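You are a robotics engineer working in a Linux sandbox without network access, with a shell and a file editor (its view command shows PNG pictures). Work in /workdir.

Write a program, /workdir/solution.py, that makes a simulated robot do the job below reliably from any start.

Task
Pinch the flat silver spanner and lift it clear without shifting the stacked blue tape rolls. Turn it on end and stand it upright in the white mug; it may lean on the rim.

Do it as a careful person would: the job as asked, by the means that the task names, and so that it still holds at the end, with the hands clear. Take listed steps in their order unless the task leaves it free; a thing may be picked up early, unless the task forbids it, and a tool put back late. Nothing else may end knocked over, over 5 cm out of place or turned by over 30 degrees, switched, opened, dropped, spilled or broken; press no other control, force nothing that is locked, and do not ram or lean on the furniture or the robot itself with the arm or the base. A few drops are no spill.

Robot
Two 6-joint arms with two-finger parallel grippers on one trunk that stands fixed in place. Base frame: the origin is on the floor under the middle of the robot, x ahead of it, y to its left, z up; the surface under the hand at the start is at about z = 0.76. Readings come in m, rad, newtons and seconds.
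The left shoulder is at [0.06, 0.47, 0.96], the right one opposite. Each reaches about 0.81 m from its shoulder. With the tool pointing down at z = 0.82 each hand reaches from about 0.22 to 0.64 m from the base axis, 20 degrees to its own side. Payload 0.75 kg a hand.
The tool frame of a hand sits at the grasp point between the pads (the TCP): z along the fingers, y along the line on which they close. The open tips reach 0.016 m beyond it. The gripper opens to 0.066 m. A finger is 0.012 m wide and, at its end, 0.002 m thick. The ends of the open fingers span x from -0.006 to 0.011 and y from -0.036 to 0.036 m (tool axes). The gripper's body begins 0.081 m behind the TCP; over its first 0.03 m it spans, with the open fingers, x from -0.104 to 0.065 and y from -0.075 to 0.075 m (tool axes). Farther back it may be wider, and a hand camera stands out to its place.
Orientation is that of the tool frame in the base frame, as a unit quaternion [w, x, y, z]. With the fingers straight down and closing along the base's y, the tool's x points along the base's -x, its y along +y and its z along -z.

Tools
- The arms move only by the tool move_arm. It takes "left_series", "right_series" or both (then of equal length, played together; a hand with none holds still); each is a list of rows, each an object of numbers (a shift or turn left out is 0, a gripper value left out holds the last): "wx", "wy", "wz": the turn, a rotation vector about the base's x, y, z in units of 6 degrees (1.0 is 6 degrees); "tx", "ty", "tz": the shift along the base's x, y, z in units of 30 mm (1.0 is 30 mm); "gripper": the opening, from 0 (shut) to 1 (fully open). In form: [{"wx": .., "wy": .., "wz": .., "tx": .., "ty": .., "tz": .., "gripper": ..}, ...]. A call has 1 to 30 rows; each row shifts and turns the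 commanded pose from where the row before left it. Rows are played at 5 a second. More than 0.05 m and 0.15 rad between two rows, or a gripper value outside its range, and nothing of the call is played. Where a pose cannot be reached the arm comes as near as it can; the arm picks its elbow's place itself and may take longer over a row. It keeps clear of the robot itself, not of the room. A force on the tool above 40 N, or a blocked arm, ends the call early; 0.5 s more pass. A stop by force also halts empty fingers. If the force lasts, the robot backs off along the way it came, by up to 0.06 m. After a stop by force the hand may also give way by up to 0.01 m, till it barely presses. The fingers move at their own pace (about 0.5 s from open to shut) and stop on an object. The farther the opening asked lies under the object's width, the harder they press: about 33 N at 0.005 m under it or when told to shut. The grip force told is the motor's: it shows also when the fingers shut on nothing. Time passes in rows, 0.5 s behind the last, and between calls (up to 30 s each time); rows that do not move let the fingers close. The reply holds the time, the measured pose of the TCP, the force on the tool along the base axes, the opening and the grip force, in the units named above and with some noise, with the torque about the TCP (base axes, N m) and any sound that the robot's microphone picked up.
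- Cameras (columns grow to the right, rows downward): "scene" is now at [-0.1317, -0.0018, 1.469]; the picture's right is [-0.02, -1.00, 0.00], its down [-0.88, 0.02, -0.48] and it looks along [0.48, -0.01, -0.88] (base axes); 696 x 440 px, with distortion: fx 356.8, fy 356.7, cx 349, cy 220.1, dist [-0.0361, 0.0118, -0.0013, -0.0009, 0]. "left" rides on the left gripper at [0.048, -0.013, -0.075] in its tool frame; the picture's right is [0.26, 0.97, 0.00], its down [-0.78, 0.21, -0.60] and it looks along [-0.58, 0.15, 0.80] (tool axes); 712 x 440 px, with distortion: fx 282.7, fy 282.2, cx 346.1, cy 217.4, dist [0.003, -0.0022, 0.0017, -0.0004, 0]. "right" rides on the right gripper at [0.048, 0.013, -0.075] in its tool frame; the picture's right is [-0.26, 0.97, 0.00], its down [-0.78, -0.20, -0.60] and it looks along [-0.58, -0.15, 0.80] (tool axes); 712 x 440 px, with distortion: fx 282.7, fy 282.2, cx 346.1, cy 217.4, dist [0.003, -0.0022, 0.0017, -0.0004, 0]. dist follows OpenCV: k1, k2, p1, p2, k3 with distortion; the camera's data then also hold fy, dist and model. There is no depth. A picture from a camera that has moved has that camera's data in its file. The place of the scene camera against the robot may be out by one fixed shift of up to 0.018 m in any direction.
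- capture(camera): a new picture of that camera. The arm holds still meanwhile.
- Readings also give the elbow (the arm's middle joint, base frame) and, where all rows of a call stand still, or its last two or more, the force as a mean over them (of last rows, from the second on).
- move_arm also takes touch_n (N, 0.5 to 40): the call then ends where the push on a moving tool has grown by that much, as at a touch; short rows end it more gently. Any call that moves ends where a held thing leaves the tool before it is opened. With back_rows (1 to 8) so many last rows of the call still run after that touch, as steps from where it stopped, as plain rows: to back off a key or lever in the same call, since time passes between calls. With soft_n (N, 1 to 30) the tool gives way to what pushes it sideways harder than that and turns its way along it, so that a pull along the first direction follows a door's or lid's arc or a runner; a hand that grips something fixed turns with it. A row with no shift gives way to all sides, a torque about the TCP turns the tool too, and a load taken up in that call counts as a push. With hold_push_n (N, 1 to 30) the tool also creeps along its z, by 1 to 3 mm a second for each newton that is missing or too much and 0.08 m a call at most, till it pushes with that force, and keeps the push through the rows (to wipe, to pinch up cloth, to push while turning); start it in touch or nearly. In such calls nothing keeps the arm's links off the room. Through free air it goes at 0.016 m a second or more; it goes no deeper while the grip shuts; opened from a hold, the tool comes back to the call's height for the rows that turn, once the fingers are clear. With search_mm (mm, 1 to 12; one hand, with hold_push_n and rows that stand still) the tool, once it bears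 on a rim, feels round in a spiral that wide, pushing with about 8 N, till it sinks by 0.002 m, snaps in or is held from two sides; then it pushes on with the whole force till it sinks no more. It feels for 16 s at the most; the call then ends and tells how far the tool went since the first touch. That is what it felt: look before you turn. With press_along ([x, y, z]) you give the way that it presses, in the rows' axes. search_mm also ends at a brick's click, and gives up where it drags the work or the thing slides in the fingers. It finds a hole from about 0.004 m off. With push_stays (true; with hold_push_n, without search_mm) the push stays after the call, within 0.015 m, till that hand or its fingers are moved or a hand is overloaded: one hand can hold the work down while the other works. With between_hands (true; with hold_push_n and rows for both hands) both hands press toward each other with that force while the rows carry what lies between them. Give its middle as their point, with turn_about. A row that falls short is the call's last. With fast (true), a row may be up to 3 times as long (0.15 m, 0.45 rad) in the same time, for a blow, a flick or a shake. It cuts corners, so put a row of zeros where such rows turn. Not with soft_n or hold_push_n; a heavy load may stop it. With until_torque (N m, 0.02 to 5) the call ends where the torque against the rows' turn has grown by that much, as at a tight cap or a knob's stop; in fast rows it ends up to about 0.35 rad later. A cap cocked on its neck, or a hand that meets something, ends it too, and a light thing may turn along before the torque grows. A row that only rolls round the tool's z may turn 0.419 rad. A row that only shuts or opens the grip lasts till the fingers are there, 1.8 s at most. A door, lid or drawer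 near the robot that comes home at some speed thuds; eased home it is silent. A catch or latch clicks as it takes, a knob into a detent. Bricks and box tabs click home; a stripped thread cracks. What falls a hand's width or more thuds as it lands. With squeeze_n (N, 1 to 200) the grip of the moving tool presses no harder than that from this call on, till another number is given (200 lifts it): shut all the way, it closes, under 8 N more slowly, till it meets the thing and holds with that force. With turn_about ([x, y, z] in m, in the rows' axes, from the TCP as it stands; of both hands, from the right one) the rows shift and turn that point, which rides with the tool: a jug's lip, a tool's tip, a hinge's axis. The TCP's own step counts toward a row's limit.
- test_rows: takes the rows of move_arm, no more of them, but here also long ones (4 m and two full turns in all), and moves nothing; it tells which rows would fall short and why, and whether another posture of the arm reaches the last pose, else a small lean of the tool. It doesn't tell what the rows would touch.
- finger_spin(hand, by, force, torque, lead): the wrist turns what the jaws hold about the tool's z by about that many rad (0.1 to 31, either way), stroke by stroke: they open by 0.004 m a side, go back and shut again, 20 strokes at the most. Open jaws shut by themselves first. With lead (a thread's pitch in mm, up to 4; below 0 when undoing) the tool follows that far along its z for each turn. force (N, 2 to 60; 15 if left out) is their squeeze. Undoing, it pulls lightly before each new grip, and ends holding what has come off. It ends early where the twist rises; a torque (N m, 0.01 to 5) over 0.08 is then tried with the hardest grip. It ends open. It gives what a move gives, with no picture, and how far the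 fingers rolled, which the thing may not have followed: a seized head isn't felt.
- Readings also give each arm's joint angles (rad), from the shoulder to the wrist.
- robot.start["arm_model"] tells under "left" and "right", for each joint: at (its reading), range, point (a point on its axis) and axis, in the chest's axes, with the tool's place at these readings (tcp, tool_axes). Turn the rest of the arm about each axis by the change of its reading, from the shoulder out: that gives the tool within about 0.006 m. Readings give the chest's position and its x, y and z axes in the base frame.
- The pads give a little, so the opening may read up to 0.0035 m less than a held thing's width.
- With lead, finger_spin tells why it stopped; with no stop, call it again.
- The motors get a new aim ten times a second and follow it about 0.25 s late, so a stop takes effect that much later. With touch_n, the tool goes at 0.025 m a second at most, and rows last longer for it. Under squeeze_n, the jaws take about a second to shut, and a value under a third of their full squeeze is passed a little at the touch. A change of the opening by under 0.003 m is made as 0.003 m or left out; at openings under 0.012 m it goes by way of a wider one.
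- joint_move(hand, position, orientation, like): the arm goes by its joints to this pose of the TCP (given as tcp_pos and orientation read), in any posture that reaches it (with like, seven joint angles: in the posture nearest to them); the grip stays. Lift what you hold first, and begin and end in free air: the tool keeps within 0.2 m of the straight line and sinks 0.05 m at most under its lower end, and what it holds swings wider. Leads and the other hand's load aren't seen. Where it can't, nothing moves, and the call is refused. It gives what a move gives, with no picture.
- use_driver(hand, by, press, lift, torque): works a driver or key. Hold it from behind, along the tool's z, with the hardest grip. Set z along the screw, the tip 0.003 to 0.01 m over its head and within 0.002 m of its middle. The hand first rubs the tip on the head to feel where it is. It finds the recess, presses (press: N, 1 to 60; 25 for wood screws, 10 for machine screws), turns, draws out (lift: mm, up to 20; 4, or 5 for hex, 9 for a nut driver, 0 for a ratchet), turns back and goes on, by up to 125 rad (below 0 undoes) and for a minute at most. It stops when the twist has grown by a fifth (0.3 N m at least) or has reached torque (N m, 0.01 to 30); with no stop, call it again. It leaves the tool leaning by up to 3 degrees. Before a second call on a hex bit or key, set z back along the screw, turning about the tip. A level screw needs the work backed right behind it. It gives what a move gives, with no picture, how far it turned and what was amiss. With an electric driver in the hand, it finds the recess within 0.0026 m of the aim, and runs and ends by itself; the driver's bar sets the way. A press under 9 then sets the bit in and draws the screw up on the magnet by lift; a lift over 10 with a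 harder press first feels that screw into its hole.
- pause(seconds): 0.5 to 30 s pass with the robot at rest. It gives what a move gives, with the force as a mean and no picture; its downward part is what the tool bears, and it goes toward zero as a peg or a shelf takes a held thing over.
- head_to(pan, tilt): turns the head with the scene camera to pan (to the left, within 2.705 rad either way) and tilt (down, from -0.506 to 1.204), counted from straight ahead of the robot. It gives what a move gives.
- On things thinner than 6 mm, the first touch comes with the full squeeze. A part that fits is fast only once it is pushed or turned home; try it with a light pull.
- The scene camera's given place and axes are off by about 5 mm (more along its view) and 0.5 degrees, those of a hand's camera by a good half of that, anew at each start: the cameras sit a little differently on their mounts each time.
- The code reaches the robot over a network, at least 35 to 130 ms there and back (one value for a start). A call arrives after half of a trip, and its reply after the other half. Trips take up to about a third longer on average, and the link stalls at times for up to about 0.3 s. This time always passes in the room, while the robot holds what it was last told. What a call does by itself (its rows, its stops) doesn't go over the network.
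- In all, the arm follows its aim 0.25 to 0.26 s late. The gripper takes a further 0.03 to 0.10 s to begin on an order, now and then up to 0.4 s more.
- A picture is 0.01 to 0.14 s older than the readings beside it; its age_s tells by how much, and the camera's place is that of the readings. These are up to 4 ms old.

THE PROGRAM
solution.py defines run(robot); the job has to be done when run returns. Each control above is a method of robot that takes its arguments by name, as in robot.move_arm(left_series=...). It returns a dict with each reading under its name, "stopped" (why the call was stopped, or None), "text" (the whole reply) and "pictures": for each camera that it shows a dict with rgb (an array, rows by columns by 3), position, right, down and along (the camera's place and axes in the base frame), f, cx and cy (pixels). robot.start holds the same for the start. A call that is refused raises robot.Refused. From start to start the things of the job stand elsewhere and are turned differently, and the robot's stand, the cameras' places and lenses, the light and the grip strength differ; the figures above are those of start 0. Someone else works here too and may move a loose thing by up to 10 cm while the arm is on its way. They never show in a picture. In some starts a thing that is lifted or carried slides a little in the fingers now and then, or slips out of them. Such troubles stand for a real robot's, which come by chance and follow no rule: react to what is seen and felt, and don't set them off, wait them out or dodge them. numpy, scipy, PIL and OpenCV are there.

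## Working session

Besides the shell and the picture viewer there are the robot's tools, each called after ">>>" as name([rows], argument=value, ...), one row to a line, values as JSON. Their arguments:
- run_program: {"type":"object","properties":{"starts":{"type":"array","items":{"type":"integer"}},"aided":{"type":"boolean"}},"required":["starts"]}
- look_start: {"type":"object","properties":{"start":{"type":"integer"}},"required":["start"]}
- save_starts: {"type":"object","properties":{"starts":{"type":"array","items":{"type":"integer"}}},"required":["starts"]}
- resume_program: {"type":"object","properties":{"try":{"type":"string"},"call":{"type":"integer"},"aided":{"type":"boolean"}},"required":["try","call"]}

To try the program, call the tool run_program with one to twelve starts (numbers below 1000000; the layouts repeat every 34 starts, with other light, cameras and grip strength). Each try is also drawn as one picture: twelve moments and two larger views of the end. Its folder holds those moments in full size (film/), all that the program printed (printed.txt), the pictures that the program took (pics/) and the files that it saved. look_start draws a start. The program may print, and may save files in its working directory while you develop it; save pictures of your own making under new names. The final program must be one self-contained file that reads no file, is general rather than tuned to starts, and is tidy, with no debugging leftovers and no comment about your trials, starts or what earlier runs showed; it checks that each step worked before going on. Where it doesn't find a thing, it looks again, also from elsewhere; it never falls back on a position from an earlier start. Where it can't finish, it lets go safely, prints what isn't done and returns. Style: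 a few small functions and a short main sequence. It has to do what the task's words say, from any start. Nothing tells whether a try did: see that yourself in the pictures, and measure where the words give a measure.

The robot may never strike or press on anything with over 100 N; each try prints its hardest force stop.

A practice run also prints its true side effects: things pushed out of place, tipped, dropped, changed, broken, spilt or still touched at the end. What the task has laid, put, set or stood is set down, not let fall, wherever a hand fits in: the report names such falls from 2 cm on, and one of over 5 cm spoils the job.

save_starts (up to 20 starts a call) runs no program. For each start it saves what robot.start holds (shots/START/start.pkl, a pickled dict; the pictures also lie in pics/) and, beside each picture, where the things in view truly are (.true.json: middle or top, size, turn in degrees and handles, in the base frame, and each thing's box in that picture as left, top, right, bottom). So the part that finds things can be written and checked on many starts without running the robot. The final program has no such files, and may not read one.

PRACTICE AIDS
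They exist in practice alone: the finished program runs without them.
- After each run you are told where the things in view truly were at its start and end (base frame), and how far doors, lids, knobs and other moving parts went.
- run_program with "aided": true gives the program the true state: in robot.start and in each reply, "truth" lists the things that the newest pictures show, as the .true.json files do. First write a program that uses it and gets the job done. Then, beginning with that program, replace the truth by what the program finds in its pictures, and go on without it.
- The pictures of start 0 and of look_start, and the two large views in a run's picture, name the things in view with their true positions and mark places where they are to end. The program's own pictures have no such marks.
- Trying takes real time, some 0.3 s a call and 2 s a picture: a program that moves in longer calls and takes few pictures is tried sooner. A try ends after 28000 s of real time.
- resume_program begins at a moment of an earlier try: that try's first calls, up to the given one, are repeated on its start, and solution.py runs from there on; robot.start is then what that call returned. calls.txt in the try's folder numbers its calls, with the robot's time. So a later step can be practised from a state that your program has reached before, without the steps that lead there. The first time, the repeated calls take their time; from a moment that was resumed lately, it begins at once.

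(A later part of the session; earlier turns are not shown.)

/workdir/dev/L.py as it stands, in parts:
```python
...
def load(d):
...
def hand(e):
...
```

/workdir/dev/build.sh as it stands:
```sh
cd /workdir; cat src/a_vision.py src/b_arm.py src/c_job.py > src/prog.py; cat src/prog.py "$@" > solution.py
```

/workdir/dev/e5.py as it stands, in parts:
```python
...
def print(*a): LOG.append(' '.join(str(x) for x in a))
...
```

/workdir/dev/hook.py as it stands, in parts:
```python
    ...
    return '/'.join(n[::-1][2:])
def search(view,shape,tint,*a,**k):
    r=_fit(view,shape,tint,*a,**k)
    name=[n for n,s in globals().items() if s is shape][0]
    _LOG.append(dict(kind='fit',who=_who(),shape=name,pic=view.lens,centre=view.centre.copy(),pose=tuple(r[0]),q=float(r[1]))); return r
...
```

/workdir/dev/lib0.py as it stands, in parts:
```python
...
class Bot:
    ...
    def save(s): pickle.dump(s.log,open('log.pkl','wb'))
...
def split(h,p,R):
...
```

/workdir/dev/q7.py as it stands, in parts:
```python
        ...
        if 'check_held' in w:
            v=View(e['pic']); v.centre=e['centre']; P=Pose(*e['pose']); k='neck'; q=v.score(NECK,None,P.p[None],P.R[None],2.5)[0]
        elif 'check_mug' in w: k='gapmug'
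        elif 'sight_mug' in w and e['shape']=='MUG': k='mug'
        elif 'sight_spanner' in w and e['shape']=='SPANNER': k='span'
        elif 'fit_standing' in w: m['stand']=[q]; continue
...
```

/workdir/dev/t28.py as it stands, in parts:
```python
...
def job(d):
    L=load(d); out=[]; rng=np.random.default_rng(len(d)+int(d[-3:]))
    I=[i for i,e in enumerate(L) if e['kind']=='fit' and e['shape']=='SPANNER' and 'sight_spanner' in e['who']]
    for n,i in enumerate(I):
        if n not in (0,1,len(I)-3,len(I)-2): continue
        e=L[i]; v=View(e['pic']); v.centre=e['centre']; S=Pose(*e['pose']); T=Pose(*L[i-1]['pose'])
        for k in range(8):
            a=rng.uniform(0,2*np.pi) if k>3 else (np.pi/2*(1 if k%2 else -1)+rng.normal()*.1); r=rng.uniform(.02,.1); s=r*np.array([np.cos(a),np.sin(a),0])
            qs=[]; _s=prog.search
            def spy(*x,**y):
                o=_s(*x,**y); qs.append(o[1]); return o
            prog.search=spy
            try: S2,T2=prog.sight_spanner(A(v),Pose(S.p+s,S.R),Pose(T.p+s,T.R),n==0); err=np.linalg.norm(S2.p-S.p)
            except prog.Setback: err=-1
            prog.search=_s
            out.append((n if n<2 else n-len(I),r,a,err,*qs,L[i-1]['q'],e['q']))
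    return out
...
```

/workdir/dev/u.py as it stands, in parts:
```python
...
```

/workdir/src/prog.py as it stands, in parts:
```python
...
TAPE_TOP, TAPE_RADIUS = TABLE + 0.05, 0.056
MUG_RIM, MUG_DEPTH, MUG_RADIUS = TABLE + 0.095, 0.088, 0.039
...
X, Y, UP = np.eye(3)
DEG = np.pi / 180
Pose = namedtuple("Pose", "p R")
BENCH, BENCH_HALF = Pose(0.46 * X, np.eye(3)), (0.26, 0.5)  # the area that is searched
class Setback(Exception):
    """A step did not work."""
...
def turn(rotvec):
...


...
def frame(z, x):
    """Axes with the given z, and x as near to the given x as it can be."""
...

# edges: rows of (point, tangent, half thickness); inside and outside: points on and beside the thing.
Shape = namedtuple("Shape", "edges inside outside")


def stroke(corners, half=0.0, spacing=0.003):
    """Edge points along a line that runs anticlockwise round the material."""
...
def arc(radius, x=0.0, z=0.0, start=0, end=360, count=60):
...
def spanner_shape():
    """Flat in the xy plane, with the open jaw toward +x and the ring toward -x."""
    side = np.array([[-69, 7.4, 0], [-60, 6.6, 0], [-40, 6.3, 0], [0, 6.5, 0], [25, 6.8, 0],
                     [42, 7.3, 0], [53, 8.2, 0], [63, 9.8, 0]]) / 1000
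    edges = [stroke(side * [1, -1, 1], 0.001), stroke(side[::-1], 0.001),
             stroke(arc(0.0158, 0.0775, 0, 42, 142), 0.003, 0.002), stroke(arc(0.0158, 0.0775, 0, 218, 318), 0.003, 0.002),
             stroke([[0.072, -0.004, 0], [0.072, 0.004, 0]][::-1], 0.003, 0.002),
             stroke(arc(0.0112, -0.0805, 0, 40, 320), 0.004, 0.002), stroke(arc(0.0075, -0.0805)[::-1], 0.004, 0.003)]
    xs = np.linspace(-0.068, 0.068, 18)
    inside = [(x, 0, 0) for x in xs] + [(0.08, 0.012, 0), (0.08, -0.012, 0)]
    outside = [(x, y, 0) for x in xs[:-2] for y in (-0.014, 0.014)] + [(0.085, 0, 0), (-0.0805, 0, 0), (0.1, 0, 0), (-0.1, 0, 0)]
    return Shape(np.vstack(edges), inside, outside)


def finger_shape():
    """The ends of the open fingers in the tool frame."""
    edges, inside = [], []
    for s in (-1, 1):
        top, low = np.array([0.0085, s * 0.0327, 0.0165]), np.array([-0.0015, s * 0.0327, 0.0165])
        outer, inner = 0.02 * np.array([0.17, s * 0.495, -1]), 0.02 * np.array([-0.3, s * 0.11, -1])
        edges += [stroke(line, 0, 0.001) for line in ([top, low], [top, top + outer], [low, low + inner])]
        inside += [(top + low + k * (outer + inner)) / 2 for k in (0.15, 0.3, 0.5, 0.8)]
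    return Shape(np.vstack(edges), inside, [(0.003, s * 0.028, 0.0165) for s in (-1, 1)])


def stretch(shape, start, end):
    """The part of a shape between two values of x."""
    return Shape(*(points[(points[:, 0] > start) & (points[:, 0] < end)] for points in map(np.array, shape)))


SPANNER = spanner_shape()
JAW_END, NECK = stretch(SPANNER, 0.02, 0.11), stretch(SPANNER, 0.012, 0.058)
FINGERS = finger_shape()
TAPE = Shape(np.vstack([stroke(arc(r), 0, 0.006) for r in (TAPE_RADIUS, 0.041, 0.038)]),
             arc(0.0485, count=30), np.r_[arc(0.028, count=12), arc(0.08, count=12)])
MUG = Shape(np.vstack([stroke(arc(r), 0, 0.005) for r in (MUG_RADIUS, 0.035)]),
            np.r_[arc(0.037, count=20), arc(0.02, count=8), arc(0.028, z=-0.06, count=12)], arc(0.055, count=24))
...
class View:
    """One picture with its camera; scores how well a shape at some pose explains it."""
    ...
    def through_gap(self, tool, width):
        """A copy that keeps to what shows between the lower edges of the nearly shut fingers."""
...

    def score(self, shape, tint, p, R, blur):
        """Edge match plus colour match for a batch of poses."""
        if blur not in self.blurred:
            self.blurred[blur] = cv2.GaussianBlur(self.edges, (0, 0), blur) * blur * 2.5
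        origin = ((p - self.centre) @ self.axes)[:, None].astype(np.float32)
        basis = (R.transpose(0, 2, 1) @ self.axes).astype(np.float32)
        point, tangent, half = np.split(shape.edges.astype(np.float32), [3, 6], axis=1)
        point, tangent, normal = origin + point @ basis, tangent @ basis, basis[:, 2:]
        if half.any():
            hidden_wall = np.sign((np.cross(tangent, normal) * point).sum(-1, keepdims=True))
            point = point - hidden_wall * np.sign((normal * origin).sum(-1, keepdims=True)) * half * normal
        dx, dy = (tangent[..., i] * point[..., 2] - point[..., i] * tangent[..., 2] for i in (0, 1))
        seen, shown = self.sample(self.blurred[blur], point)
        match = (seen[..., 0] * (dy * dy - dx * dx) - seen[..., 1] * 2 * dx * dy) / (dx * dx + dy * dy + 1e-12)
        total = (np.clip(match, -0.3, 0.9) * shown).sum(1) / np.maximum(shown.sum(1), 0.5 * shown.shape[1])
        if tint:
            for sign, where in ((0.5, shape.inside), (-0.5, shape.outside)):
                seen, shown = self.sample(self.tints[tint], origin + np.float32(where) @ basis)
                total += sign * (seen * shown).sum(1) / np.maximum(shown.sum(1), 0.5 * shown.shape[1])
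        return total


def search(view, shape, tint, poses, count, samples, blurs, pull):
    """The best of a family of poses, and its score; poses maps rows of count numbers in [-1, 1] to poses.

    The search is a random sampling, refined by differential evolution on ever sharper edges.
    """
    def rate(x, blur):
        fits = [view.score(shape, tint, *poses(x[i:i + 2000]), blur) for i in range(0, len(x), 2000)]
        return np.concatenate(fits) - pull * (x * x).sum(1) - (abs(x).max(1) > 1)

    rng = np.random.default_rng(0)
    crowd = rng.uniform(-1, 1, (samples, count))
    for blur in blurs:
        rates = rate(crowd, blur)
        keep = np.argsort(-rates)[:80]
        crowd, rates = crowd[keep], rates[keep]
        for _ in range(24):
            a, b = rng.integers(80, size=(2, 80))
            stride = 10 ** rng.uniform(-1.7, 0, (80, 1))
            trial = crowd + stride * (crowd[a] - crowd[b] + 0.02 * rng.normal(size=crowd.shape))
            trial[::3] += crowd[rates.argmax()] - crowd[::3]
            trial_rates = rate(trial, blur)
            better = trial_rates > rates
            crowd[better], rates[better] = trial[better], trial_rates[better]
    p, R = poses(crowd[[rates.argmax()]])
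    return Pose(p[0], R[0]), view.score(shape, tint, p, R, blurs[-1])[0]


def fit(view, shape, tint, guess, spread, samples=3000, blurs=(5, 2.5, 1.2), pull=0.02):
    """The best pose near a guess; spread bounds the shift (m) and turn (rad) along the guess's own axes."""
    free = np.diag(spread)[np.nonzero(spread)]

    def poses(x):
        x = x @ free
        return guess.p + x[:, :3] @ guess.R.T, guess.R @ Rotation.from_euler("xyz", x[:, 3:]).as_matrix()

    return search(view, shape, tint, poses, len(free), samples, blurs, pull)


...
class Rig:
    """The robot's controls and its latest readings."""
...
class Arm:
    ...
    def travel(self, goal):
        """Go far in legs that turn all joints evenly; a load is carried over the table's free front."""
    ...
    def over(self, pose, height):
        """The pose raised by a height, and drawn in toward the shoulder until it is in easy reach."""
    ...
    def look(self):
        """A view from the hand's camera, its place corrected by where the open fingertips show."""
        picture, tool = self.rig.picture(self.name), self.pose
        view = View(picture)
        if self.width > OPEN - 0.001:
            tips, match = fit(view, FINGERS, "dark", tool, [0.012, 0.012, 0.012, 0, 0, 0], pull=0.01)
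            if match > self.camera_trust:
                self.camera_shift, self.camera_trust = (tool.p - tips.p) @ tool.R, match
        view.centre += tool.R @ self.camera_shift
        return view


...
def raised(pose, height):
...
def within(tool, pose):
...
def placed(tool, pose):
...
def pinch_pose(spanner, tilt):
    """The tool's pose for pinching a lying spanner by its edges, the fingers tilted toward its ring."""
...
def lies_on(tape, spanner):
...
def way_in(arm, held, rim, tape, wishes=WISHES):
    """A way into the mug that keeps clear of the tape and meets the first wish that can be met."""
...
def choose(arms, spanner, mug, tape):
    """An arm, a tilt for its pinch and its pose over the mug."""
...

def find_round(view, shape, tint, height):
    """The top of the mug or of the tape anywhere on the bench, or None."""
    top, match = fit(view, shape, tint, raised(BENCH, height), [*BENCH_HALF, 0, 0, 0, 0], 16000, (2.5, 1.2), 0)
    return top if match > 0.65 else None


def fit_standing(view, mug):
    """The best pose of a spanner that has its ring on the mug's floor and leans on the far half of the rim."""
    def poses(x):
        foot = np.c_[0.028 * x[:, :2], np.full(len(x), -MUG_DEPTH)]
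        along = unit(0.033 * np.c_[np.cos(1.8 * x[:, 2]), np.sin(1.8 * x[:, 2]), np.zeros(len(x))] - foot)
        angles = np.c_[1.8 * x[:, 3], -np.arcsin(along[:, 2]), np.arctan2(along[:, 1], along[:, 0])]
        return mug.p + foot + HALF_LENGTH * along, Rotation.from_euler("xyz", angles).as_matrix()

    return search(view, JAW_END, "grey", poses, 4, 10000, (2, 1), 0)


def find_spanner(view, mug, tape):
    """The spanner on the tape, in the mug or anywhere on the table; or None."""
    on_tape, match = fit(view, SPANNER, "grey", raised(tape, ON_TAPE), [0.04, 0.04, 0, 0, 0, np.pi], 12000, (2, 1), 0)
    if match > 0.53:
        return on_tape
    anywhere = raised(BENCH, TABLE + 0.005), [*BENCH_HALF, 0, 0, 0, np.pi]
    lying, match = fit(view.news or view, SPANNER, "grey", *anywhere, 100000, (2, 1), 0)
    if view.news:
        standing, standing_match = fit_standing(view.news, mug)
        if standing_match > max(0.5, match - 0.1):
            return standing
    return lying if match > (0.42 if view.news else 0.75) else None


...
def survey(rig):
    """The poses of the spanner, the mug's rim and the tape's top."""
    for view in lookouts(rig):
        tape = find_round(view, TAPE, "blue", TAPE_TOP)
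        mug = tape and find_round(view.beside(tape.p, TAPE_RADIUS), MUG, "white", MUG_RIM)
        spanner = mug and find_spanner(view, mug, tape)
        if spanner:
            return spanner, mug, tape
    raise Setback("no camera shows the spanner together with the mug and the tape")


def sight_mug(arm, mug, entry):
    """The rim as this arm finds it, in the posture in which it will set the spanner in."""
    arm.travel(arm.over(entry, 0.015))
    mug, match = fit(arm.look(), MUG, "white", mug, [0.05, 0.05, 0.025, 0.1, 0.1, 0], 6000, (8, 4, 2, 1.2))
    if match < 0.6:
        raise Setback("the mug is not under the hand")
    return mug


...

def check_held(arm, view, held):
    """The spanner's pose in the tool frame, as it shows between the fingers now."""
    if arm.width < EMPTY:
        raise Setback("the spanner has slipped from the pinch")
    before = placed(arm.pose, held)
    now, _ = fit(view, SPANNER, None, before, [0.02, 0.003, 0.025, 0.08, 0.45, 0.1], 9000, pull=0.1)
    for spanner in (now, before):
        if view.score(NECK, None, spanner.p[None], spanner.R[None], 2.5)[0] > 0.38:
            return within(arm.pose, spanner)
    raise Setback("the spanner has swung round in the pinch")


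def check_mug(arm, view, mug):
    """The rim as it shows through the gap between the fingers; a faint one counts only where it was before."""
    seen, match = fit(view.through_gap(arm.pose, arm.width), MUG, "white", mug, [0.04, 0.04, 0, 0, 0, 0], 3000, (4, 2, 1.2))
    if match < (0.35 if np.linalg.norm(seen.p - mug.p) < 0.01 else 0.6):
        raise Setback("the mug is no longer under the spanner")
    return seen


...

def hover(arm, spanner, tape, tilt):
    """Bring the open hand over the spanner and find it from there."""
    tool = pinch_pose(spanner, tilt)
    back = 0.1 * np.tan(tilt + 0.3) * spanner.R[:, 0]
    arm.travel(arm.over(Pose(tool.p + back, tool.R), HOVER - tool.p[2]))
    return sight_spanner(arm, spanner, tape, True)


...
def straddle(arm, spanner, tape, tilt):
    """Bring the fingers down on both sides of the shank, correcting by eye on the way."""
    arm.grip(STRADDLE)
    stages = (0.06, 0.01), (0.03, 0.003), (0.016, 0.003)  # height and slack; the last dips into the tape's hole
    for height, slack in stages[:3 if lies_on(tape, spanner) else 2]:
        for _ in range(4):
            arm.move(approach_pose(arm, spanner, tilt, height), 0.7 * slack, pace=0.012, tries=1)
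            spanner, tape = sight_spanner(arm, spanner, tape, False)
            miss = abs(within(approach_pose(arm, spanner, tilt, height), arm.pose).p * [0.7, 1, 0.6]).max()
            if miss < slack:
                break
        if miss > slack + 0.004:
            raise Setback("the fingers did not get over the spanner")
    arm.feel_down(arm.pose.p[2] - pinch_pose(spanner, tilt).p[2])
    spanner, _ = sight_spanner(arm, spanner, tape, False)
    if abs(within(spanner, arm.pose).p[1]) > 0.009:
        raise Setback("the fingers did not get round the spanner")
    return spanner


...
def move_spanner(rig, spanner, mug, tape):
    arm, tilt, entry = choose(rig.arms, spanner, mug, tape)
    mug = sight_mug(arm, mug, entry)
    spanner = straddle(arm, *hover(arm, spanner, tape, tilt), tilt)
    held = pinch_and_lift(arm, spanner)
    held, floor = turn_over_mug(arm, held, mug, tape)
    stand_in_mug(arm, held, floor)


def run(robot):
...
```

```bash
cd /workdir && mkdir -p dev/v5 && cp src/*.py dev/v5/ && python3 - <<'E'
import re
def sub(path, pairs):
    s=open(path).read()
    for a,b in pairs:
        assert s.count(a)==1,(path,s.count(a),a)
        s=s.replace(a,b)
    open(path,'w').write(s)

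sub('src/a_vision.py',[
('''# edges: rows of (point, tangent, half thickness); inside and outside: points on and beside the thing.
Shape = namedtuple("Shape", "edges inside outside")
''','''# edges: rows of (point, tangent, half thickness); inside and outside: points that do and do not show the tint.
Shape = namedtuple("Shape", "name tint edges inside outside")
'''),
('''             stroke(arc(0.0158, 0.0775, 0, 42, 142), 0.003, 0.002), stroke(arc(0.0158, 0.0775, 0, 218, 318), 0.003, 0.002),
             stroke([[0.072, -0.004, 0], [0.072, 0.004, 0]][::-1], 0.003, 0.002),
             stroke(arc(0.0112, -0.0805, 0, 40, 320), 0.004, 0.002), stroke(arc(0.0075, -0.0805)[::-1], 0.004, 0.003)]
''','''             stroke(arc(0.0158, 0.0775, 0, 42, 142), 0.003, 0.002),
             stroke(arc(0.0158, 0.0775, 0, 218, 318), 0.003, 0.002),
             stroke([[0.072, 0.004, 0], [0.072, -0.004, 0]], 0.003, 0.002),
             stroke(arc(0.0112, -0.0805, 0, 40, 320), 0.004, 0.002),
             stroke(arc(0.0075, -0.0805)[::-1], 0.004)]
'''),
('''    outside = [(x, y, 0) for x in xs[:-2] for y in (-0.014, 0.014)] + [(0.085, 0, 0), (-0.0805, 0, 0), (0.1, 0, 0), (-0.1, 0, 0)]
    return Shape(np.vstack(edges), inside, outside)
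''','''    outside = [*product(xs[:-2], (-0.014, 0.014), (0,)), *((x, 0, 0) for x in (0.085, -0.0805, 0.1, -0.1))]
    return Shape("spanner", "grey", np.vstack(edges), inside, outside)
'''),
('''    return Shape(np.vstack(edges), inside, [(0.003, s * 0.028, 0.0165) for s in (-1, 1)])
''','''    return Shape("fingers", "dark", np.vstack(edges), inside, [(0.003, s * 0.028, 0.0165) for s in (-1, 1)])
'''),
('''    return Shape(*(points[(points[:, 0] > start) & (points[:, 0] < end)] for points in map(np.array, shape)))
''','''    parts = map(np.array, (shape.edges, shape.inside, shape.outside))
    return Shape(shape.name, shape.tint, *(part[(part[:, 0] > start) & (part[:, 0] < end)] for part in parts))
'''),
('''JAW_END, NECK = stretch(SPANNER, 0.02, 0.11), stretch(SPANNER, 0.012, 0.058)
''','''OUTLINE = SPANNER._replace(tint=None)  # between the fingers, its colour tells nothing
JAW_END, NECK = stretch(SPANNER, 0.02, 0.11), stretch(OUTLINE, 0.012, 0.058)
'''),
('TAPE = Shape(np.vstack(','TAPE = Shape("tape", "blue", np.vstack('),
('MUG = Shape(np.vstack(','MUG = Shape("mug", "white", np.vstack('),
('def score(self, shape, tint, p, R, blur):','def score(self, shape, p, R, blur):'),
('        if tint:\n','        if shape.tint:\n'),
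('self.tints[tint], origin','self.tints[shape.tint], origin'),
('def search(view, shape, tint, poses,','def search(view, shape, poses,'),
('view.score(shape, tint, *poses(','view.score(shape, *poses('),
('view.score(shape, tint, p, R,','view.score(shape, p, R,'),
('def fit(view, shape, tint, guess,','def fit(view, shape, guess,'),
('return search(view, shape, tint, poses,','return search(view, shape, poses,'),
])
sub('src/b_arm.py',[('fit(view, FINGERS, "dark", tool','fit(view, FINGERS, tool')])
s=open('src/c_job.py').read()
a=s.index('def sight_mug('); b=s.index('def check_held(')
s=s[:a]+'''def refit(view, shape, guess, spread, *effort, least=0.6):
    """A thing near where it was seen. A poor match, or one at the edge of a wide search, means that it has gone."""
    pose, match = fit(view, shape, guess, spread, *effort)
    strayed = abs(within(guess, pose).p[:2]) > 0.9 * np.maximum(spread[:2], 0.02)
    if match < least or strayed.any():
        raise Setback(f"the {shape.name} is not where it was seen")
    return pose


def sight_spanner(view, spanner, tape):
    """The spanner and the tape as the hand first sees them. The tape gives the height of a spanner on it."""
    if not lies_on(tape, spanner):
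        return refit(view, SPANNER, raised(spanner, 0.02), [0.06, 0.06, 0.045, 0, 0.5, 0.4], 60000, COARSE), tape
    seen = refit(view, TAPE, tape, [0.055, 0.055, 0.03, 0.15, 0.15, 0], 6000, COARSE)
    return refit(view, SPANNER, placed(seen, within(tape, spanner)), [0.025, 0.025, 0, 0, 0, 0.25]), seen


def track_spanner(view, spanner, tape):
    """The spanner and the tape from nearer by, where the fingers hide much of the tape."""
    if not lies_on(tape, spanner):
        return refit(view, SPANNER, spanner, [0.012, 0.012, 0.012, 0, 0.06, 0.06]), tape
    seen = refit(view, TAPE, tape, [0.015, 0.015, 0.009, 0.045, 0.045, 0], 6000, COARSE, least=0.35)
    return refit(view, SPANNER, placed(seen, within(tape, spanner)), [0.001, 0.005, 0, 0, 0, 0.06]), seen


'''+s[b:]
open('src/c_job.py','w').write(s)
sub('src/c_job.py',[
('''def find_round(view, shape, tint, height):''','''COARSE = 8, 4, 2, 1.2  # blurs for things that fill much of the picture


def find_round(view, shape, height):'''),
('fit(view, shape, tint, raised(BENCH','fit(view, shape, raised(BENCH'),
('search(view, JAW_END, "grey", poses','search(view, JAW_END, poses'),
('fit(view, SPANNER, "grey", raised(tape','fit(view, SPANNER, raised(tape'),
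('fit(view.news or view, SPANNER, "grey", *anywhere','fit(view.news or view, SPANNER, *anywhere'),
('find_round(view, TAPE, "blue", TAPE_TOP)','find_round(view, TAPE, TAPE_TOP)'),
('MUG, "white", MUG_RIM)','MUG, MUG_RIM)'),
('fit(view, SPANNER, None, before','fit(view, OUTLINE, before'),
('view.score(NECK, None, spanner.p','view.score(NECK, spanner.p'),
('''    seen, match = fit(view.through_gap(arm.pose, arm.width), MUG, "white", mug, [0.04, 0.04, 0, 0, 0, 0], 3000, (4, 2, 1.2))
''','''    seen, match = fit(view.through_gap(arm.pose, arm.width), MUG, mug, [0.04, 0.04, 0, 0, 0, 0], 3000, (4, 2, 1.2))
'''),
('''def hover(arm, spanner, tape, tilt):''','''def sight_mug(arm, mug, entry):
    """The rim as this arm finds it, in the posture in which it will set the spanner in."""
    arm.travel(arm.over(entry, 0.015))
    return refit(arm.look(), MUG, mug, [0.055, 0.055, 0.025, 0.1, 0.1, 0], 6000, COARSE)


def hover(arm, spanner, tape, tilt):'''),
('return sight_spanner(arm, spanner, tape, True)','return sight_spanner(arm.look(), spanner, tape)'),
('spanner, tape = sight_spanner(arm, spanner, tape, False)','spanner, tape = track_spanner(arm.look(), spanner, tape)'),
('spanner, _ = sight_spanner(arm, spanner, tape, False)','spanner, _ = track_spanner(arm.look(), spanner, tape)'),
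('''    spanner = straddle(arm, *hover(arm, spanner, tape, tilt), tilt)
''','''    spanner, tape = hover(arm, spanner, tape, tilt)
    spanner = straddle(arm, spanner, tape, tilt)
'''),
])
sub('dev/hook.py',[('def search(view,shape,tint,*a,**k):','def search(view,shape,*a,**k):'),('r=_fit(view,shape,tint,*a,**k)','r=_fit(view,shape,*a,**k)'),
("name=[n for n,s in globals().items() if s is shape][0]","name=[n for n,s in globals().items() if s is shape][0].replace('OUTLINE','SPANNER')")])
sub('dev/q7.py',[('v.score(NECK,None,','v.score(NECK,'),("elif 'sight_spanner' in w and e['shape']=='SPANNER': k='span'","elif ('sight_spanner' in w or 'track_spanner' in w): k='span' if e['shape']=='SPANNER' else 'tape'")])
E
sh dev/build.sh && awk 'length>120{print FILENAME": "FNR": "length}' solution.py
cat > dev/replay.py <<'E'
"""replay logged replies through the current program, compare the commands"""
from L import *
import prog
class Robot:
    class Refused(Exception): pass
    def __init__(s,L):
        s.start=L[0]['reply']; s.calls=[e for e in L[1:] if e['kind']!='fit']; s.i=0; s.worst=0; s.note=''
    def __getattr__(s,name):
        def f(**a):
            e=s.calls[s.i]; s.i+=1
            if e['kind']!=name: raise StopIteration('%d %s instead of %s %s'%(s.i,name,e['kind'],e['who']))
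            if name=='move_arm':
                tot=lambda a:np.array([sum(r[k] for r in list(a.values())[0]) for k in ('tx','ty','tz','wx','wy','wz')])*[30,30,30,6,6,6]
                d=abs(tot(a)-tot(e['args'])).max()
                if d>s.worst: s.worst=d; s.note=e['who']
            return e['reply']
        return f
for d in sorted(sum([glob.glob('/workdir/runs/%s*'%r) for r in sys.argv[1:]],[])):
    r=Robot(load(d))
    try: prog.run(r); msg='end'
    except StopIteration as x: msg=str(x)
    print(d[-12:],r.i,len(r.calls),'worst %.2f'%r.worst,r.note,msg,flush=True)
E
cd dev; (OMP_NUM_THREADS=1 timeout 550 python3 replay.py 029_start10 029_start11 > /tmp/r1.txt 2>&1 &) ; OMP_NUM_THREADS=1 timeout 550 python3 replay.py 029_start12 029_start13; sleep 5; cat /tmp/r1.txt
```

```text
Done: the spanner stands in the mug.
029_start122 55 55 worst 1.31 move_spanner/turn_over_mug/travel/move/step/play end
Done: the spanner stands in the mug.
029_start123 66 66 worst 2.51 move_spanner/turn_over_mug/move/step/play end
Done: the spanner stands in the mug.
029_start128 69 69 worst 4.04 move_spanner/stand_in_mug/move/step/play end
Done: the spanner stands in the mug.
029_start130 68 68 worst 0.43 move_spanner/straddle/move/step/play end
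029_start131 47 58 worst 4.16 move_spanner/stand_in_mug/move/step/play 47 move_arm instead of capture move_spanner/stand_in_mug/look/picture
Done: the spanner stands in the mug.
029_start102 62 62 worst 0.28 move_spanner/straddle/move/step/play end
Done: the spanner stands in the mug.
029_start104 63 63 worst 5.36 move_spanner/stand_in_mug/move/step/play end
029_start109 49 67 worst 3.19 move_spanner/stand_in_mug/move/step/play 49 capture instead of move_arm move_spanner/stand_in_mug/move/step/play
Done: the spanner stands in the mug.
029_start112 57 57 worst 4.11 move_spanner/stand_in_mug/move/step/play end
Done: the spanner stands in the mug.
029_start115 64 64 worst 1.10 move_spanner/turn_over_mug/travel/move/step/play end
```

```bash
cd /workdir/dev && cat > t30.py <<'E'
from L import *
import prog
for d in sorted(glob.glob('/workdir/runs/029*')):
    L=load(d); prev=None
    for e in L:
        if e['kind']=='fit' and e['shape']=='MUG':
            if 'sight_mug' in e['who']:
                v=View(e['pic']); v.centre=e['centre']; o=Pose(*e['pose']); out=[]
                for sp in (.05,.052,.055,.06):
                    p,q=fit(v,MUG,prev,[sp,sp,.025,.1,.1,0],6000,COARSE); out.append('%s %.2f'%(((p.p-o.p)*1e3).round(),q))
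                print(d[-3:],'z%.0f'%(o.p[2]*1e3),'jump',((o.p-prev.p)*1e3).round(),'q%.2f'%e['q'],*out)
            prev=Pose(*e['pose'])
E
OMP_NUM_THREADS=1 python3 t30.py
```

```text
102 z855 jump [ 4.  6. -0.] q1.08 [0. 0. 0.] 1.08 [-0. -0. -0.] 1.08 [-0. -0. -0.] 1.08 [-0. -0. -0.] 1.08
104 z859 jump [4. 7. 4.] q1.05 [0. 0. 0.] 1.05 [0. 0. 0.] 1.05 [-0. -0. -0.] 1.05 [-0. -0. -0.] 1.05
109 z860 jump [-10.   7.   5.] q1.17 [0. 0. 0.] 1.17 [ 0. -0. -0.] 1.17 [ 0. -0.  0.] 1.17 [ 0. -0. -0.] 1.17
112 z862 jump [-4.  5.  7.] q1.13 [0. 0. 0.] 1.13 [0. 0. 0.] 1.13 [ 0. -0.  0.] 1.13 [0. 0. 0.] 1.13
115 z861 jump [-15.  -6.   6.] q0.94 [0. 0. 0.] 0.94 [-0.  0. -0.] 0.95 [ 0.  0. -1.] 0.95 [-0. -0.  0.] 0.94
122 z854 jump [-12.  -3.  -1.] q1.06 [0. 0. 0.] 1.06 [ 0.  0. -0.] 1.06 [-0. -0. -0.] 1.06 [-0.  0.  0.] 1.06
123 z859 jump [ 8. -3.  4.] q1.02 [0. 0. 0.] 1.02 [-0. -0.  0.] 1.02 [-0. -0.  0.] 1.02 [ 0. -0.  0.] 1.02
128 z859 jump [-3. 20.  4.] q1.04 [0. 0. 0.] 1.04 [-0.  0.  0.] 1.03 [-0.  0.  0.] 1.03 [-0.  0.  0.] 1.03
130 z864 jump [ 1. -8.  9.] q1.12 [0. 0. 0.] 1.12 [-0. -0. -0.] 1.12 [-0. -0. -0.] 1.11 [-0.  0. -0.] 1.13
131 z860 jump [-5.  1.  5.] q1.13 [0. 0. 0.] 1.13 [ 0. -0. -0.] 1.13 [ 0. -0. -0.] 1.13 [ 0. -0. -0.] 1.13
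```

```bash
cd /workdir/dev && sed -i "s/S2,T2=prog.sight_spanner(A(v),Pose(S.p+s,S.R),Pose(T.p+s,T.R),n==0)/S2,T2=(prog.track_spanner if n else prog.sight_spanner)(v,Pose(S.p+s,S.R),Pose(T.p+s,T.R))/; s/err,\*qs,/err,*(qs+[0])[:2],/; s/Pool(8)/Pool(2)/" t28.py && OMP_NUM_THREADS=1 timeout 280 python3 t28.py; OMP_NUM_THREADS=1 timeout 290 python3 t29.py
```

```text
0 n 80 rejected 48 ok 32 wrong 0 true tape q min 0.96 span q min 0.89
1 n 80 rejected 71 ok 1 wrong 8 true tape q min 0.85 span q min 0.91
    shift 0.024 dir  -97 err 0.011 qtape 0.62 qspan 0.99
    shift 0.022 dir   83 err 0.011 qtape 0.61 qspan 0.96
    shift 0.025 dir  106 err 0.011 qtape 0.55 qspan 1.02
    shift 0.031 dir  -99 err 0.018 qtape 0.77 qspan 0.76
    shift 0.026 dir  -94 err 0.013 qtape 0.81 qspan 0.87
    shift 0.042 dir  105 err 0.028 qtape 0.49 qspan 0.81
    shift 0.020 dir   83 err 0.008 qtape 0.63 qspan 0.92
    shift 0.038 dir  107 err 0.024 qtape 0.49 qspan 0.81
-3 n 80 rejected 72 ok 3 wrong 5 true tape q min 0.67 span q min 0.85
    shift 0.026 dir   97 err 0.015 qtape 0.42 qspan 0.97
    shift 0.024 dir  -91 err 0.010 qtape 0.60 qspan 0.90
    shift 0.026 dir  -92 err 0.012 qtape 0.58 qspan 0.89
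    shift 0.023 dir   97 err 0.010 qtape 0.59 qspan 0.90
    shift 0.021 dir -101 err 0.008 qtape 0.50 qspan 1.07
-2 n 80 rejected 76 ok 1 wrong 3 true tape q min 0.63 span q min 0.85
    shift 0.031 dir  248 err 0.014 qtape 0.37 qspan 0.77
    shift 0.024 dir   82 err 0.011 qtape 0.36 qspan 0.89
    shift 0.029 dir   70 err 0.013 qtape 0.43 qspan 0.71
0 n 120 rejected 66 ok 54 wrong 0 true q min 0.94
1 n 528 rejected 368 ok 160 wrong 0 true q min 0.47
```

```bash
cd /workdir && cat > dev/e12.py <<'E'

# fault injection: the beliefs are shifted, as if someone had moved the things
_ms,_sm=move_spanner,sight_mug; _N=[0]; _rng=np.random.default_rng()
def _dir(r):
    a=_rng.uniform(0,2*np.pi); return r*np.array([np.cos(a),np.sin(a),0])
def move_spanner(rig,spanner,mug,tape):
    _N[0]+=1; s={1:np.array([-.06,.05,0]),3:_dir(.03)}.get(_N[0],np.zeros(3))
    print('attempt',_N[0],s.round(3))
    _ms(rig,Pose(spanner.p+s,spanner.R),mug,Pose(tape.p+s,tape.R))
def sight_mug(arm,mug,entry):
    m=_sm(arm,mug,entry); s={2:np.array([-.08,-.01,0]),3:_dir(.03)}.get(_N[0],np.zeros(3)); print(' mug',s.round(3))
    return Pose(m.p+s,m.R)
E
sh dev/build.sh dev/hook.py dev/e12.py
```

```text
(no output)
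```

>>> run_program(starts=[115,122,123,128])

```text
start 115: the program ran to its end; ended at 290 s after 195 calls; force stops 0; side effects: none; picture: runs/030_start115/film.png
truly, at the start (base frame, m): 14 mm spanner middle [0.48, 0.12, 0.812], turned -90.0 degrees; mug middle [0.5, -0.118, 0.807], turned -90.0 degrees; masking tape middle [0.48, 0.12, 0.797], turned -90.0 degrees; masking tape middle [0.48, 0.12, 0.772], turned -90.0 degrees; test box switch middle [0.609, 0.1, 0.812], turned to -12.0 degrees (shut -12.0, open 12.0); black test button middle [0.64, 0.122, 0.812], slid to -0.0 (shut 0.0, open 0.002); front test outlet middle [0.617, 0.033, 0.801], slid to -0.0 (shut 0.0, open 0.0); red reset button middle [0.64, 0.083, 0.812], slid to -0.0 (shut 0.0, open 0.002); power strip cord middle [0.668, -0.18, 0.772]; cross screwdriver middle [0.6, 0.32, 0.775], turned -96.0 degrees; twist tie middle [0.678, -0.187, 0.776]; rear test outlet middle [0.671, 0.033, 0.801], slid to -0.0 (shut 0.0, open 0.0); steel washer middle [0.68, 0.22, 0.761], turned -33.0 degrees
truly, at the end (base frame, m): 14 mm spanner middle [0.517, -0.119, 0.844], turned -39.0 degrees; masking tape middle [0.48, 0.12, 0.797], turned -90.0 degrees
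truly, parts that move: test box switch turns from -12 (shut) to 12 (open) degrees: -12 at the start, -12 to -12 on the way, -12 at the end; black test button slides from 0 (shut) to 2 (open) mm: -0 at the start, -0 to -0 on the way, -0 at the end; front test outlet slides from 0 (shut) to 0 (open) mm: -0 at the start, -0 to -0 on the way, -0 at the end; red reset button slides from 0 (shut) to 2 (open) mm: -0 at the start, -0 to -0 on the way, -0 at the end; rear test outlet slides from 0 (shut) to 0 (open) mm: -0 at the start, -0 to -0 on the way, -0 at the end; number 4 strip outlet slides from 0 (shut) to 0 (open) mm: -0 at the start, -0 to -0 on the way, -0 at the end; power strip switch turns from -12 (shut) to 12 (open) degrees: -12 at the start, -12 to -12 on the way, -12 at the end; number 1 strip outlet slides from 0 (shut) to 0 (open) mm: -0 at the start, -0 to -0 on the way, -0 at the end
attempt 1 [-0.06  0.05  0.  ]
 mug [0. 0. 0.]
Setback: the tape is not where it was seen.
attempt 2 [0. 0. 0.]
 mug [-0.08 -0.01  0.  ]
Setback: the mug is no longer under the spanner.
attempt 3 [0.029 0.007 0.   ]
 mug [ 0.026 -0.015  0.   ]
Setback: the left arm cannot stand the spanner in the mug.
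attempt 4 [0. 0. 0.]
 mug [0. 0. 0.]
Done: the spanner stands in the mug.

start 122: the program ran to its end; ended at 224 s after 171 calls; force stops 0; side effects: none; picture: runs/030_start122/film.png
truly, at the start (base frame, m): 14 mm spanner middle [0.48, 0.02, 0.812], turned -90.0 degrees; mug middle [0.5, -0.218, 0.807], turned -90.0 degrees; masking tape middle [0.48, 0.02, 0.797], turned -90.0 degrees; masking tape middle [0.48, 0.02, 0.772], turned -90.0 degrees; front test outlet middle [0.617, -0.067, 0.801], slid to -0.0 (shut 0.0, open 0.0); test box switch middle [0.609, 0.0, 0.812], turned to -12.0 degrees (shut -12.0, open 12.0); red reset button middle [0.64, -0.017, 0.812], slid to -0.0 (shut 0.0, open 0.002); power strip cord middle [0.668, -0.28, 0.772]; rear test outlet middle [0.671, -0.067, 0.801], slid to -0.0 (shut 0.0, open 0.0); twist tie middle [0.678, -0.287, 0.776]; black test button middle [0.64, 0.022, 0.812], slid to -0.0 (shut 0.0, open 0.002)
truly, at the end (base frame, m): 14 mm spanner middle [0.52, -0.184, 0.845], turned 30.0 degrees; mug middle [0.499, -0.216, 0.807], turned -93.0 degrees
truly, parts that move: front test outlet slides from 0 (shut) to 0 (open) mm: -0 at the start, -0 to -0 on the way, -0 at the end; test box switch turns from -12 (shut) to 12 (open) degrees: -12 at the start, -12 to -12 on the way, -12 at the end; red reset button slides from 0 (shut) to 2 (open) mm: -0 at the start, -0 to -0 on the way, -0 at the end; rear test outlet slides from 0 (shut) to 0 (open) mm: -0 at the start, -0 to -0 on the way, -0 at the end; black test button slides from 0 (shut) to 2 (open) mm: -0 at the start, -0 to -0 on the way, -0 at the end; number 4 strip outlet slides from 0 (shut) to 0 (open) mm: -0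 at the start, -0 to -0 on the way, -0 at the end; power strip switch turns from -12 (shut) to 12 (open) degrees: -12 at the start, -12 to -12 on the way, -12 at the end; number 5 strip outlet slides from 0 (shut) to 0 (open) mm: -0 at the start, -0 to -0 on the way, -0 at the end
attempt 1 [-0.06  0.05  0.  ]
 mug [0. 0. 0.]
Setback: the tape is not where it was seen.
attempt 2 [0. 0. 0.]
 mug [-0.08 -0.01  0.  ]
Setback: the mug is no longer under the spanner.
attempt 3 [-0.008  0.029  0.   ]
 mug [-0.01   0.028  0.   ]
Setback: the mug is no longer under the spanner.
attempt 4 [0. 0. 0.]
 mug [0. 0. 0.]
Done: the spanner stands in the mug.

start 123: the program ran to its end; ended at 269 s after 183 calls; force stops 0; side effects: none; picture: runs/030_start123/film.png
truly, at the start (base frame, m): 14 mm spanner middle [0.43, 0.07, 0.812], turned -90.0 degrees; mug top [0.45, -0.15, 0.767], turned -90.0 degrees; mug middle [0.45, -0.168, 0.807], turned -90.0 degrees; masking tape middle [0.43, 0.07, 0.797], turned -90.0 degrees; front test outlet middle [0.567, -0.017, 0.801], slid to -0.0 (shut 0.0, open 0.0); masking tape middle [0.43, 0.07, 0.772], turned -90.0 degrees; power strip cord middle [0.618, -0.23, 0.772]; twist tie middle [0.628, -0.237, 0.776]; test box switch middle [0.559, 0.05, 0.812], turned to -12.0 degrees (shut -12.0, open 12.0); red reset button middle [0.59, 0.033, 0.812], slid to -0.0 (shut 0.0, open 0.002); rear test outlet middle [0.621, -0.017, 0.801], slid to -0.0 (shut 0.0, open 0.0); black test button middle [0.59, 0.072, 0.812], slid to -0.0 (shut 0.0, open 0.002); power strip switch middle [0.634, -0.382, 0.8], turned to -12.0 degrees (shut -12.0, open 12.0); number 4 strip outlet middle [0.61, -0.418, 0.789], slid to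 -0.0 (shut 0.0, open 0.0); power strip plug middle [0.664, -0.34, 0.776], turned 104.0 degrees; number 1 strip outlet middle [0.668, -0.41, 0.789], slid to -0.0 (shut 0.0, open 0.0)
truly, at the end (base frame, m): 14 mm spanner middle [0.457, -0.174, 0.844], turned -76.0 degrees; mug middle [0.45, -0.169, 0.807], turned -89.0 degrees; cross screwdriver middle [0.55, 0.27, 0.775], turned -96.0 degrees
truly, parts that move: front test outlet slides from 0 (shut) to 0 (open) mm: -0 at the start, -0 to -0 on the way, -0 at the end; test box switch turns from -12 (shut) to 12 (open) degrees: -12 at the start, -12 to -12 on the way, -12 at the end; red reset button slides from 0 (shut) to 2 (open) mm: -0 at the start, -0 to -0 on the way, -0 at the end; rear test outlet slides from 0 (shut) to 0 (open) mm: -0 at the start, -0 to -0 on the way, -0 at the end; black test button slides from 0 (shut) to 2 (open) mm: -0 at the start, -0 to -0 on the way, -0 at the end; power strip switch turns from -12 (shut) to 12 (open) degrees: -12 at the start, -12 to -12 on the way, -12 at the end; number 4 strip outlet slides from 0 (shut) to 0 (open) mm: -0 at the start, -0 to -0 on the way, -0 at the end; number 1 strip outlet slides from 0 (shut) to 0 (open) mm: -0 at the start, -0 to -0 on the way, -0 at the end
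attempt 1 [-0.06  0.05  0.  ]
 mug [0. 0. 0.]
Setback: the tape is not where it was seen.
attempt 2 [0. 0. 0.]
 mug [-0.08 -0.01  0.  ]
Setback: the mug is no longer under the spanner.
attempt 3 [-0.02   0.022  0.   ]
 mug [ 0.027 -0.014  0.   ]
Setback: the left arm cannot stand the spanner in the mug.
attempt 4 [0. 0. 0.]
 mug [0. 0. 0.]
Done: the spanner stands in the mug.

start 128: the program ran to its end; ended at 216 s after 153 calls; force stops 0; side effects: none; picture: runs/030_start128/film.png
truly, at the start (base frame, m): 14 mm spanner middle [0.38, 0.12, 0.812], turned -90.0 degrees; mug top [0.4, -0.1, 0.767], turned -90.0 degrees; mug middle [0.4, -0.118, 0.807], turned -90.0 degrees; masking tape middle [0.38, 0.12, 0.797], turned -90.0 degrees; test box switch middle [0.509, 0.1, 0.812], turned to -12.0 degrees (shut -12.0, open 12.0); masking tape middle [0.38, 0.12, 0.772], turned -90.0 degrees; power strip cord middle [0.568, -0.18, 0.772]; twist tie middle [0.578, -0.187, 0.776]; cross screwdriver middle [0.5, 0.32, 0.775], turned -96.0 degrees; front test outlet middle [0.517, 0.033, 0.801], slid to -0.0 (shut 0.0, open 0.0); steel washer middle [0.58, 0.22, 0.761], turned -33.0 degrees; rear test outlet middle [0.571, 0.033, 0.801], slid to -0.0 (shut 0.0, open 0.0); steel nut middle [0.6, 0.29, 0.764], turned -59.0 degrees; power strip switch middle [0.585, -0.332, 0.8], turned to -12.0 degrees (shut -12.0, open 12.0); steel nut middle [0.625, 0.25, 0.764], turned -33.0 degrees; power strip plug middle [0.615, -0.29, 0.776], turned 104.0 degrees
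truly, at the end (base frame, m): 14 mm spanner middle [0.422, -0.106, 0.844], turned -15.0 degrees; mug top [0.399, -0.099, 0.767], turned -90.0 degrees; cross screwdriver middle [0.5, 0.32, 0.775], turned -96.0 degrees; masking tape middle [0.38, 0.121, 0.797], turned -90.0 degrees; number 4 strip outlet middle [0.56, -0.368, 0.789], slid to -0.0 (shut 0.0, open 0.0); number 5 strip outlet middle [0.571, -0.439, 0.789], slid to -0.0 (shut 0.0, open 0.0); masking tape middle [0.38, 0.12, 0.772], turned -90.0 degrees; mug middle [0.399, -0.117, 0.807], turned -90.0 degrees; power strip switch middle [0.585, -0.332, 0.8], turned to -12.0 degrees (shut -12.0, open 12.0); number 6 strip outlet middle [0.581, -0.509, 0.789], slid to -0.0 (shut 0.0, open 0.0); marker pen middle [0.58, 0.45, 0.769], turned -10.0 degrees; power strip middle [0.599, -0.431, 0.779], turned -82.0 degrees
truly, parts that move: test box switch turns from -12 (shut) to 12 (open) degrees: -12 at the start, -12 to -12 on the way, -12 at the end; front test outlet slides from 0 (shut) to 0 (open) mm: -0 at the start, -0 to -0 on the way, -0 at the end; rear test outlet slides from 0 (shut) to 0 (open) mm: -0 at the start, -0 to -0 on the way, -0 at the end; power strip switch turns from -12 (shut) to 12 (open) degrees: -12 at the start, -12 to -12 on the way, -12 at the end; number 4 strip outlet slides from 0 (shut) to 0 (open) mm: -0 at the start, -0 to -0 on the way, -0 at the end; number 1 strip outlet slides from 0 (shut) to 0 (open) mm: -0 at the start, -0 to -0 on the way, -0 at the end; number 5 strip outlet slides from 0 (shut) to 0 (open) mm: -0 at the start, -0 to -0 on the way, -0 at the end; number 2 strip outlet slides from 0 (shut) to 0 (open) mm: -0 at the start, -0 to -0 on the way,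 -0 at the end
attempt 1 [-0.06  0.05  0.  ]
 mug [0. 0. 0.]
Setback: the tape is not where it was seen.
attempt 2 [0. 0. 0.]
 mug [-0.08 -0.01  0.  ]
Setback: the mug is no longer under the spanner.
attempt 3 [ 0.026 -0.014  0.   ]
 mug [ 0.029 -0.009  0.   ]
Done: the spanner stands in the mug.
```

```bash
cd /workdir/dev && cat > q12.py <<'E'
from L import *
rows=[]; seen=set()
for d in sorted(glob.glob('/workdir/runs/0[12]*'))[::-1]:
    st=d.split('start')[-1]
    if st in seen or not os.path.exists(d+'/log.pkl') or int(d.split('/')[-1][:3])<19: continue
    L=load(d); h='left'; g={}
    for e in L:
        h=hand(e) or h
        if e['kind']!='fit': continue
        k=('s' if 'find_' in e['who'] else 'g' if 'check_mug' in e['who'] else 'h')+e['shape']
        if k not in g:
            g[k]=e['pose'][0]
            if k=='hMUG': g['arm']=h
    if not all(k in g for k in('sTAPE','sMUG','hMUG','gMUG','hTAPE')): continue
    seen.add(st)
    t=np.array([.38+.05*round((g['sTAPE'][0]-.38)/.05),.02+.05*round((g['sTAPE'][1]-.02)/.05),.81]); m=t+[.02,-.22,.045]
    rows.append(np.r_[t[:2],g['arm']=='left',g['sMUG']-m,g['hMUG']-m,g['gMUG']-m,g['sTAPE']-t,g['hTAPE']-t])
R=np.array(rows); np.save('/tmp/q12.npy',R); print(len(R))
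for arm in (1,0):
    r=R[R[:,2]==arm]; print('left' if arm else 'right',len(r))
    for k,n in enumerate(('survey mug','hand mug','gap mug','survey tape','hand tape')):
        x=r[:,3+3*k:6+3*k]*1e3; print('  ',n,'mean',x.mean(0),'sd',x.std(0),'min',x.min(0),'max',x.max(0))
E
OMP_NUM_THREADS=1 python3 q12.py; cat t24.py
```

```text
38
left 26
   survey mug mean [ 4.4  1.6 -0. ] sd [7.6 6.8 0. ] min [ -7.1 -14.7  -0. ] max [20.4 14.1 -0. ]
   hand mug mean [2.6 2.7 4.8] sd [5.6 7.  2.9] min [ -5.9 -10.3  -0.1] max [18.1 17.7 13.9]
   gap mug mean [1.4 2.3 4.8] sd [6.1 9.4 2.8] min [-11.5 -25.4  -0.1] max [14.  18.6 13.5]
   survey tape mean [1.9 2.4 0. ] sd [9.  7.1 0. ] min [-12.7 -11.4   0. ] max [20.9 13.7  0. ]
   hand tape mean [1.4 1.4 1.1] sd [4.9 4.5 3.3] min [-6.7 -5.  -3.2] max [11.1 13.8 14.3]
right 12
   survey mug mean [ 6.1 -0.8 -0. ] sd [5.  7.6 0. ] min [ -0.7 -14.4  -0. ] max [14.6 11.3 -0. ]
   hand mug mean [-3.   2.5  4.5] sd [4.6 8.2 3.5] min [ -8.4 -13.3  -1.8] max [ 4.3 12.5  9.6]
   gap mug mean [-4.7  2.1  4.2] sd [4.3 8.6 3.5] min [ -9.2 -14.4  -2. ] max [ 3.9 12.7  9.6]
   survey tape mean [ 4.1 -0.3  0. ] sd [5.7 7.7 0. ] min [ -5.7 -13.9   0. ] max [12.9 15.2  0. ]
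   hand tape mean [3.7 1.9 8.6] sd [6.9 2.3 7.8] min [-11.   -1.5  -3.3] max [10.1  6.1 18.1]
from u import *
class R: start=pickle.load(open('/workdir/shots/0/start.pkl','rb'))
rig=Rig(R); a=rig.arms[0]
for c in [(.38,.12),(.43,.12),(.38,.07),(.48,.12),(.48,.02),(.38,.22),(.38,.17),(.43,.17),(.38,.02),(.43,.07)]:
    sp=Pose(np.r_[c,.812],frame(UP,-Y)); rim=Pose(np.r_[np.add(c,[.02,-.22]),MUG_RIM],np.eye(3))
    t=time.time(); arm,tilt,entry=choose(rig.arms,sp,rim,sp); t=time.time()-t
    T=pinch_pose(sp,tilt); held=within(T,sp); way=way_in(arm,held,rim.p,sp); en,fl=mug_poses(held,rim.p,way)
    hov=arm.over(Pose(T.p + 0.1 * np.tan(tilt + 0.3) * sp.R[:, 0], T.R), HOVER - T.p[2])
    out=np.arctan2(*(rim.p - arm.shoulder)[1::-1]); sw=(np.arctan2(en.R[1,2],en.R[0,2])-out)/DEG*arm.side
    print(c,arm.name,round(tilt/DEG),'swing %.0f slope %.0f/%.0f'%(sw,-np.arcsin(en.R[2,2])/DEG,-np.arcsin(fl.R[2,2])/DEG),'elbow hov/pinch/entry/mid/floor',[float(round(arm.solve(p)[2],2)) for p in (hov,T,raised(en,.01),raised(fl,.06),fl)],'wrist',round(arm.solve(en)[4],2),round(arm.solve(fl)[4],2),'%.1fs'%t)
```

```bash
cd /workdir/dev && cat > t31.py <<'E'
from u import *
from multiprocessing import Pool
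from collections import Counter
class R: start=pickle.load(open('/workdir/shots/0/start.pkl','rb'))
def job(c):
    rig=Rig(R); rng=np.random.default_rng(1); C=Counter()
    for k in range(int(sys.argv[1])):
        e=np.r_[rng.normal([.005,.001],.009),0]; m=np.r_[np.add(c,[.02,-.22]),MUG_RIM]
        sp=Pose(np.r_[c,.812]+e,frame(UP,-Y)); rim=Pose(m+e,np.eye(3))
        try: arm,tilt,entry=choose(rig.arms,sp,rim,sp)
        except Setback: C['nochoice']+=1; continue
        T=pinch_pose(sp,tilt); held=within(T,sp)
        held=Pose(held.p+rng.normal(0,.003,3)*[1,0,1],turn(Y*rng.normal()*2*DEG)@held.R)
        hm=m+rng.normal([.002,.0025,.005],[.007,.009,.003]); ht=np.r_[c,.81]+rng.normal([.002,.002,.002],[.006,.005,.004])
        try: s=round(way_in(arm,held,hm,Pose(ht,np.eye(3))).slope/DEG)
        except Setback: s='FAIL'
        C[arm.name[0],round(tilt/DEG),s]+=1
    return c,C
for c,C in Pool(2).imap(job,[(.48,.12),(.43,.07),(.48,.02),(.43,.12),(.38,.07),(.38,.02),(.38,.12),(.43,.17)]): print(c,dict(C.most_common()),flush=True)
E
OMP_NUM_THREADS=1 timeout 570 python3 t31.py 100
```

```text
(0.48, 0.12) {('l', 5, 29): 99, ('l', 14, 29): 1}
(0.43, 0.07) {('r', 36, 29): 53, ('r', 28, 29): 25, ('l', 5, 29): 16, ('l', 5, 'FAIL'): 2, ('l', 5, 24): 2, ('r', 20, 29): 1, ('l', 14, 29): 1}
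(0.48, 0.02) {('r', 36, 29): 67, ('r', 28, 29): 32, ('r', 20, 29): 1}
(0.43, 0.12) {('l', 14, 29): 94, ('l', 5, 29): 6}
(0.38, 0.07) {('l', 14, 29): 76, ('r', 20, 29): 14, ('r', 14, 29): 6, ('l', 5, 29): 4}
(0.38, 0.02) {('r', 14, 29): 100}
(0.38, 0.12) {('l', 14, 29): 100}
(0.43, 0.17) {('l', 14, 29): 100}
```

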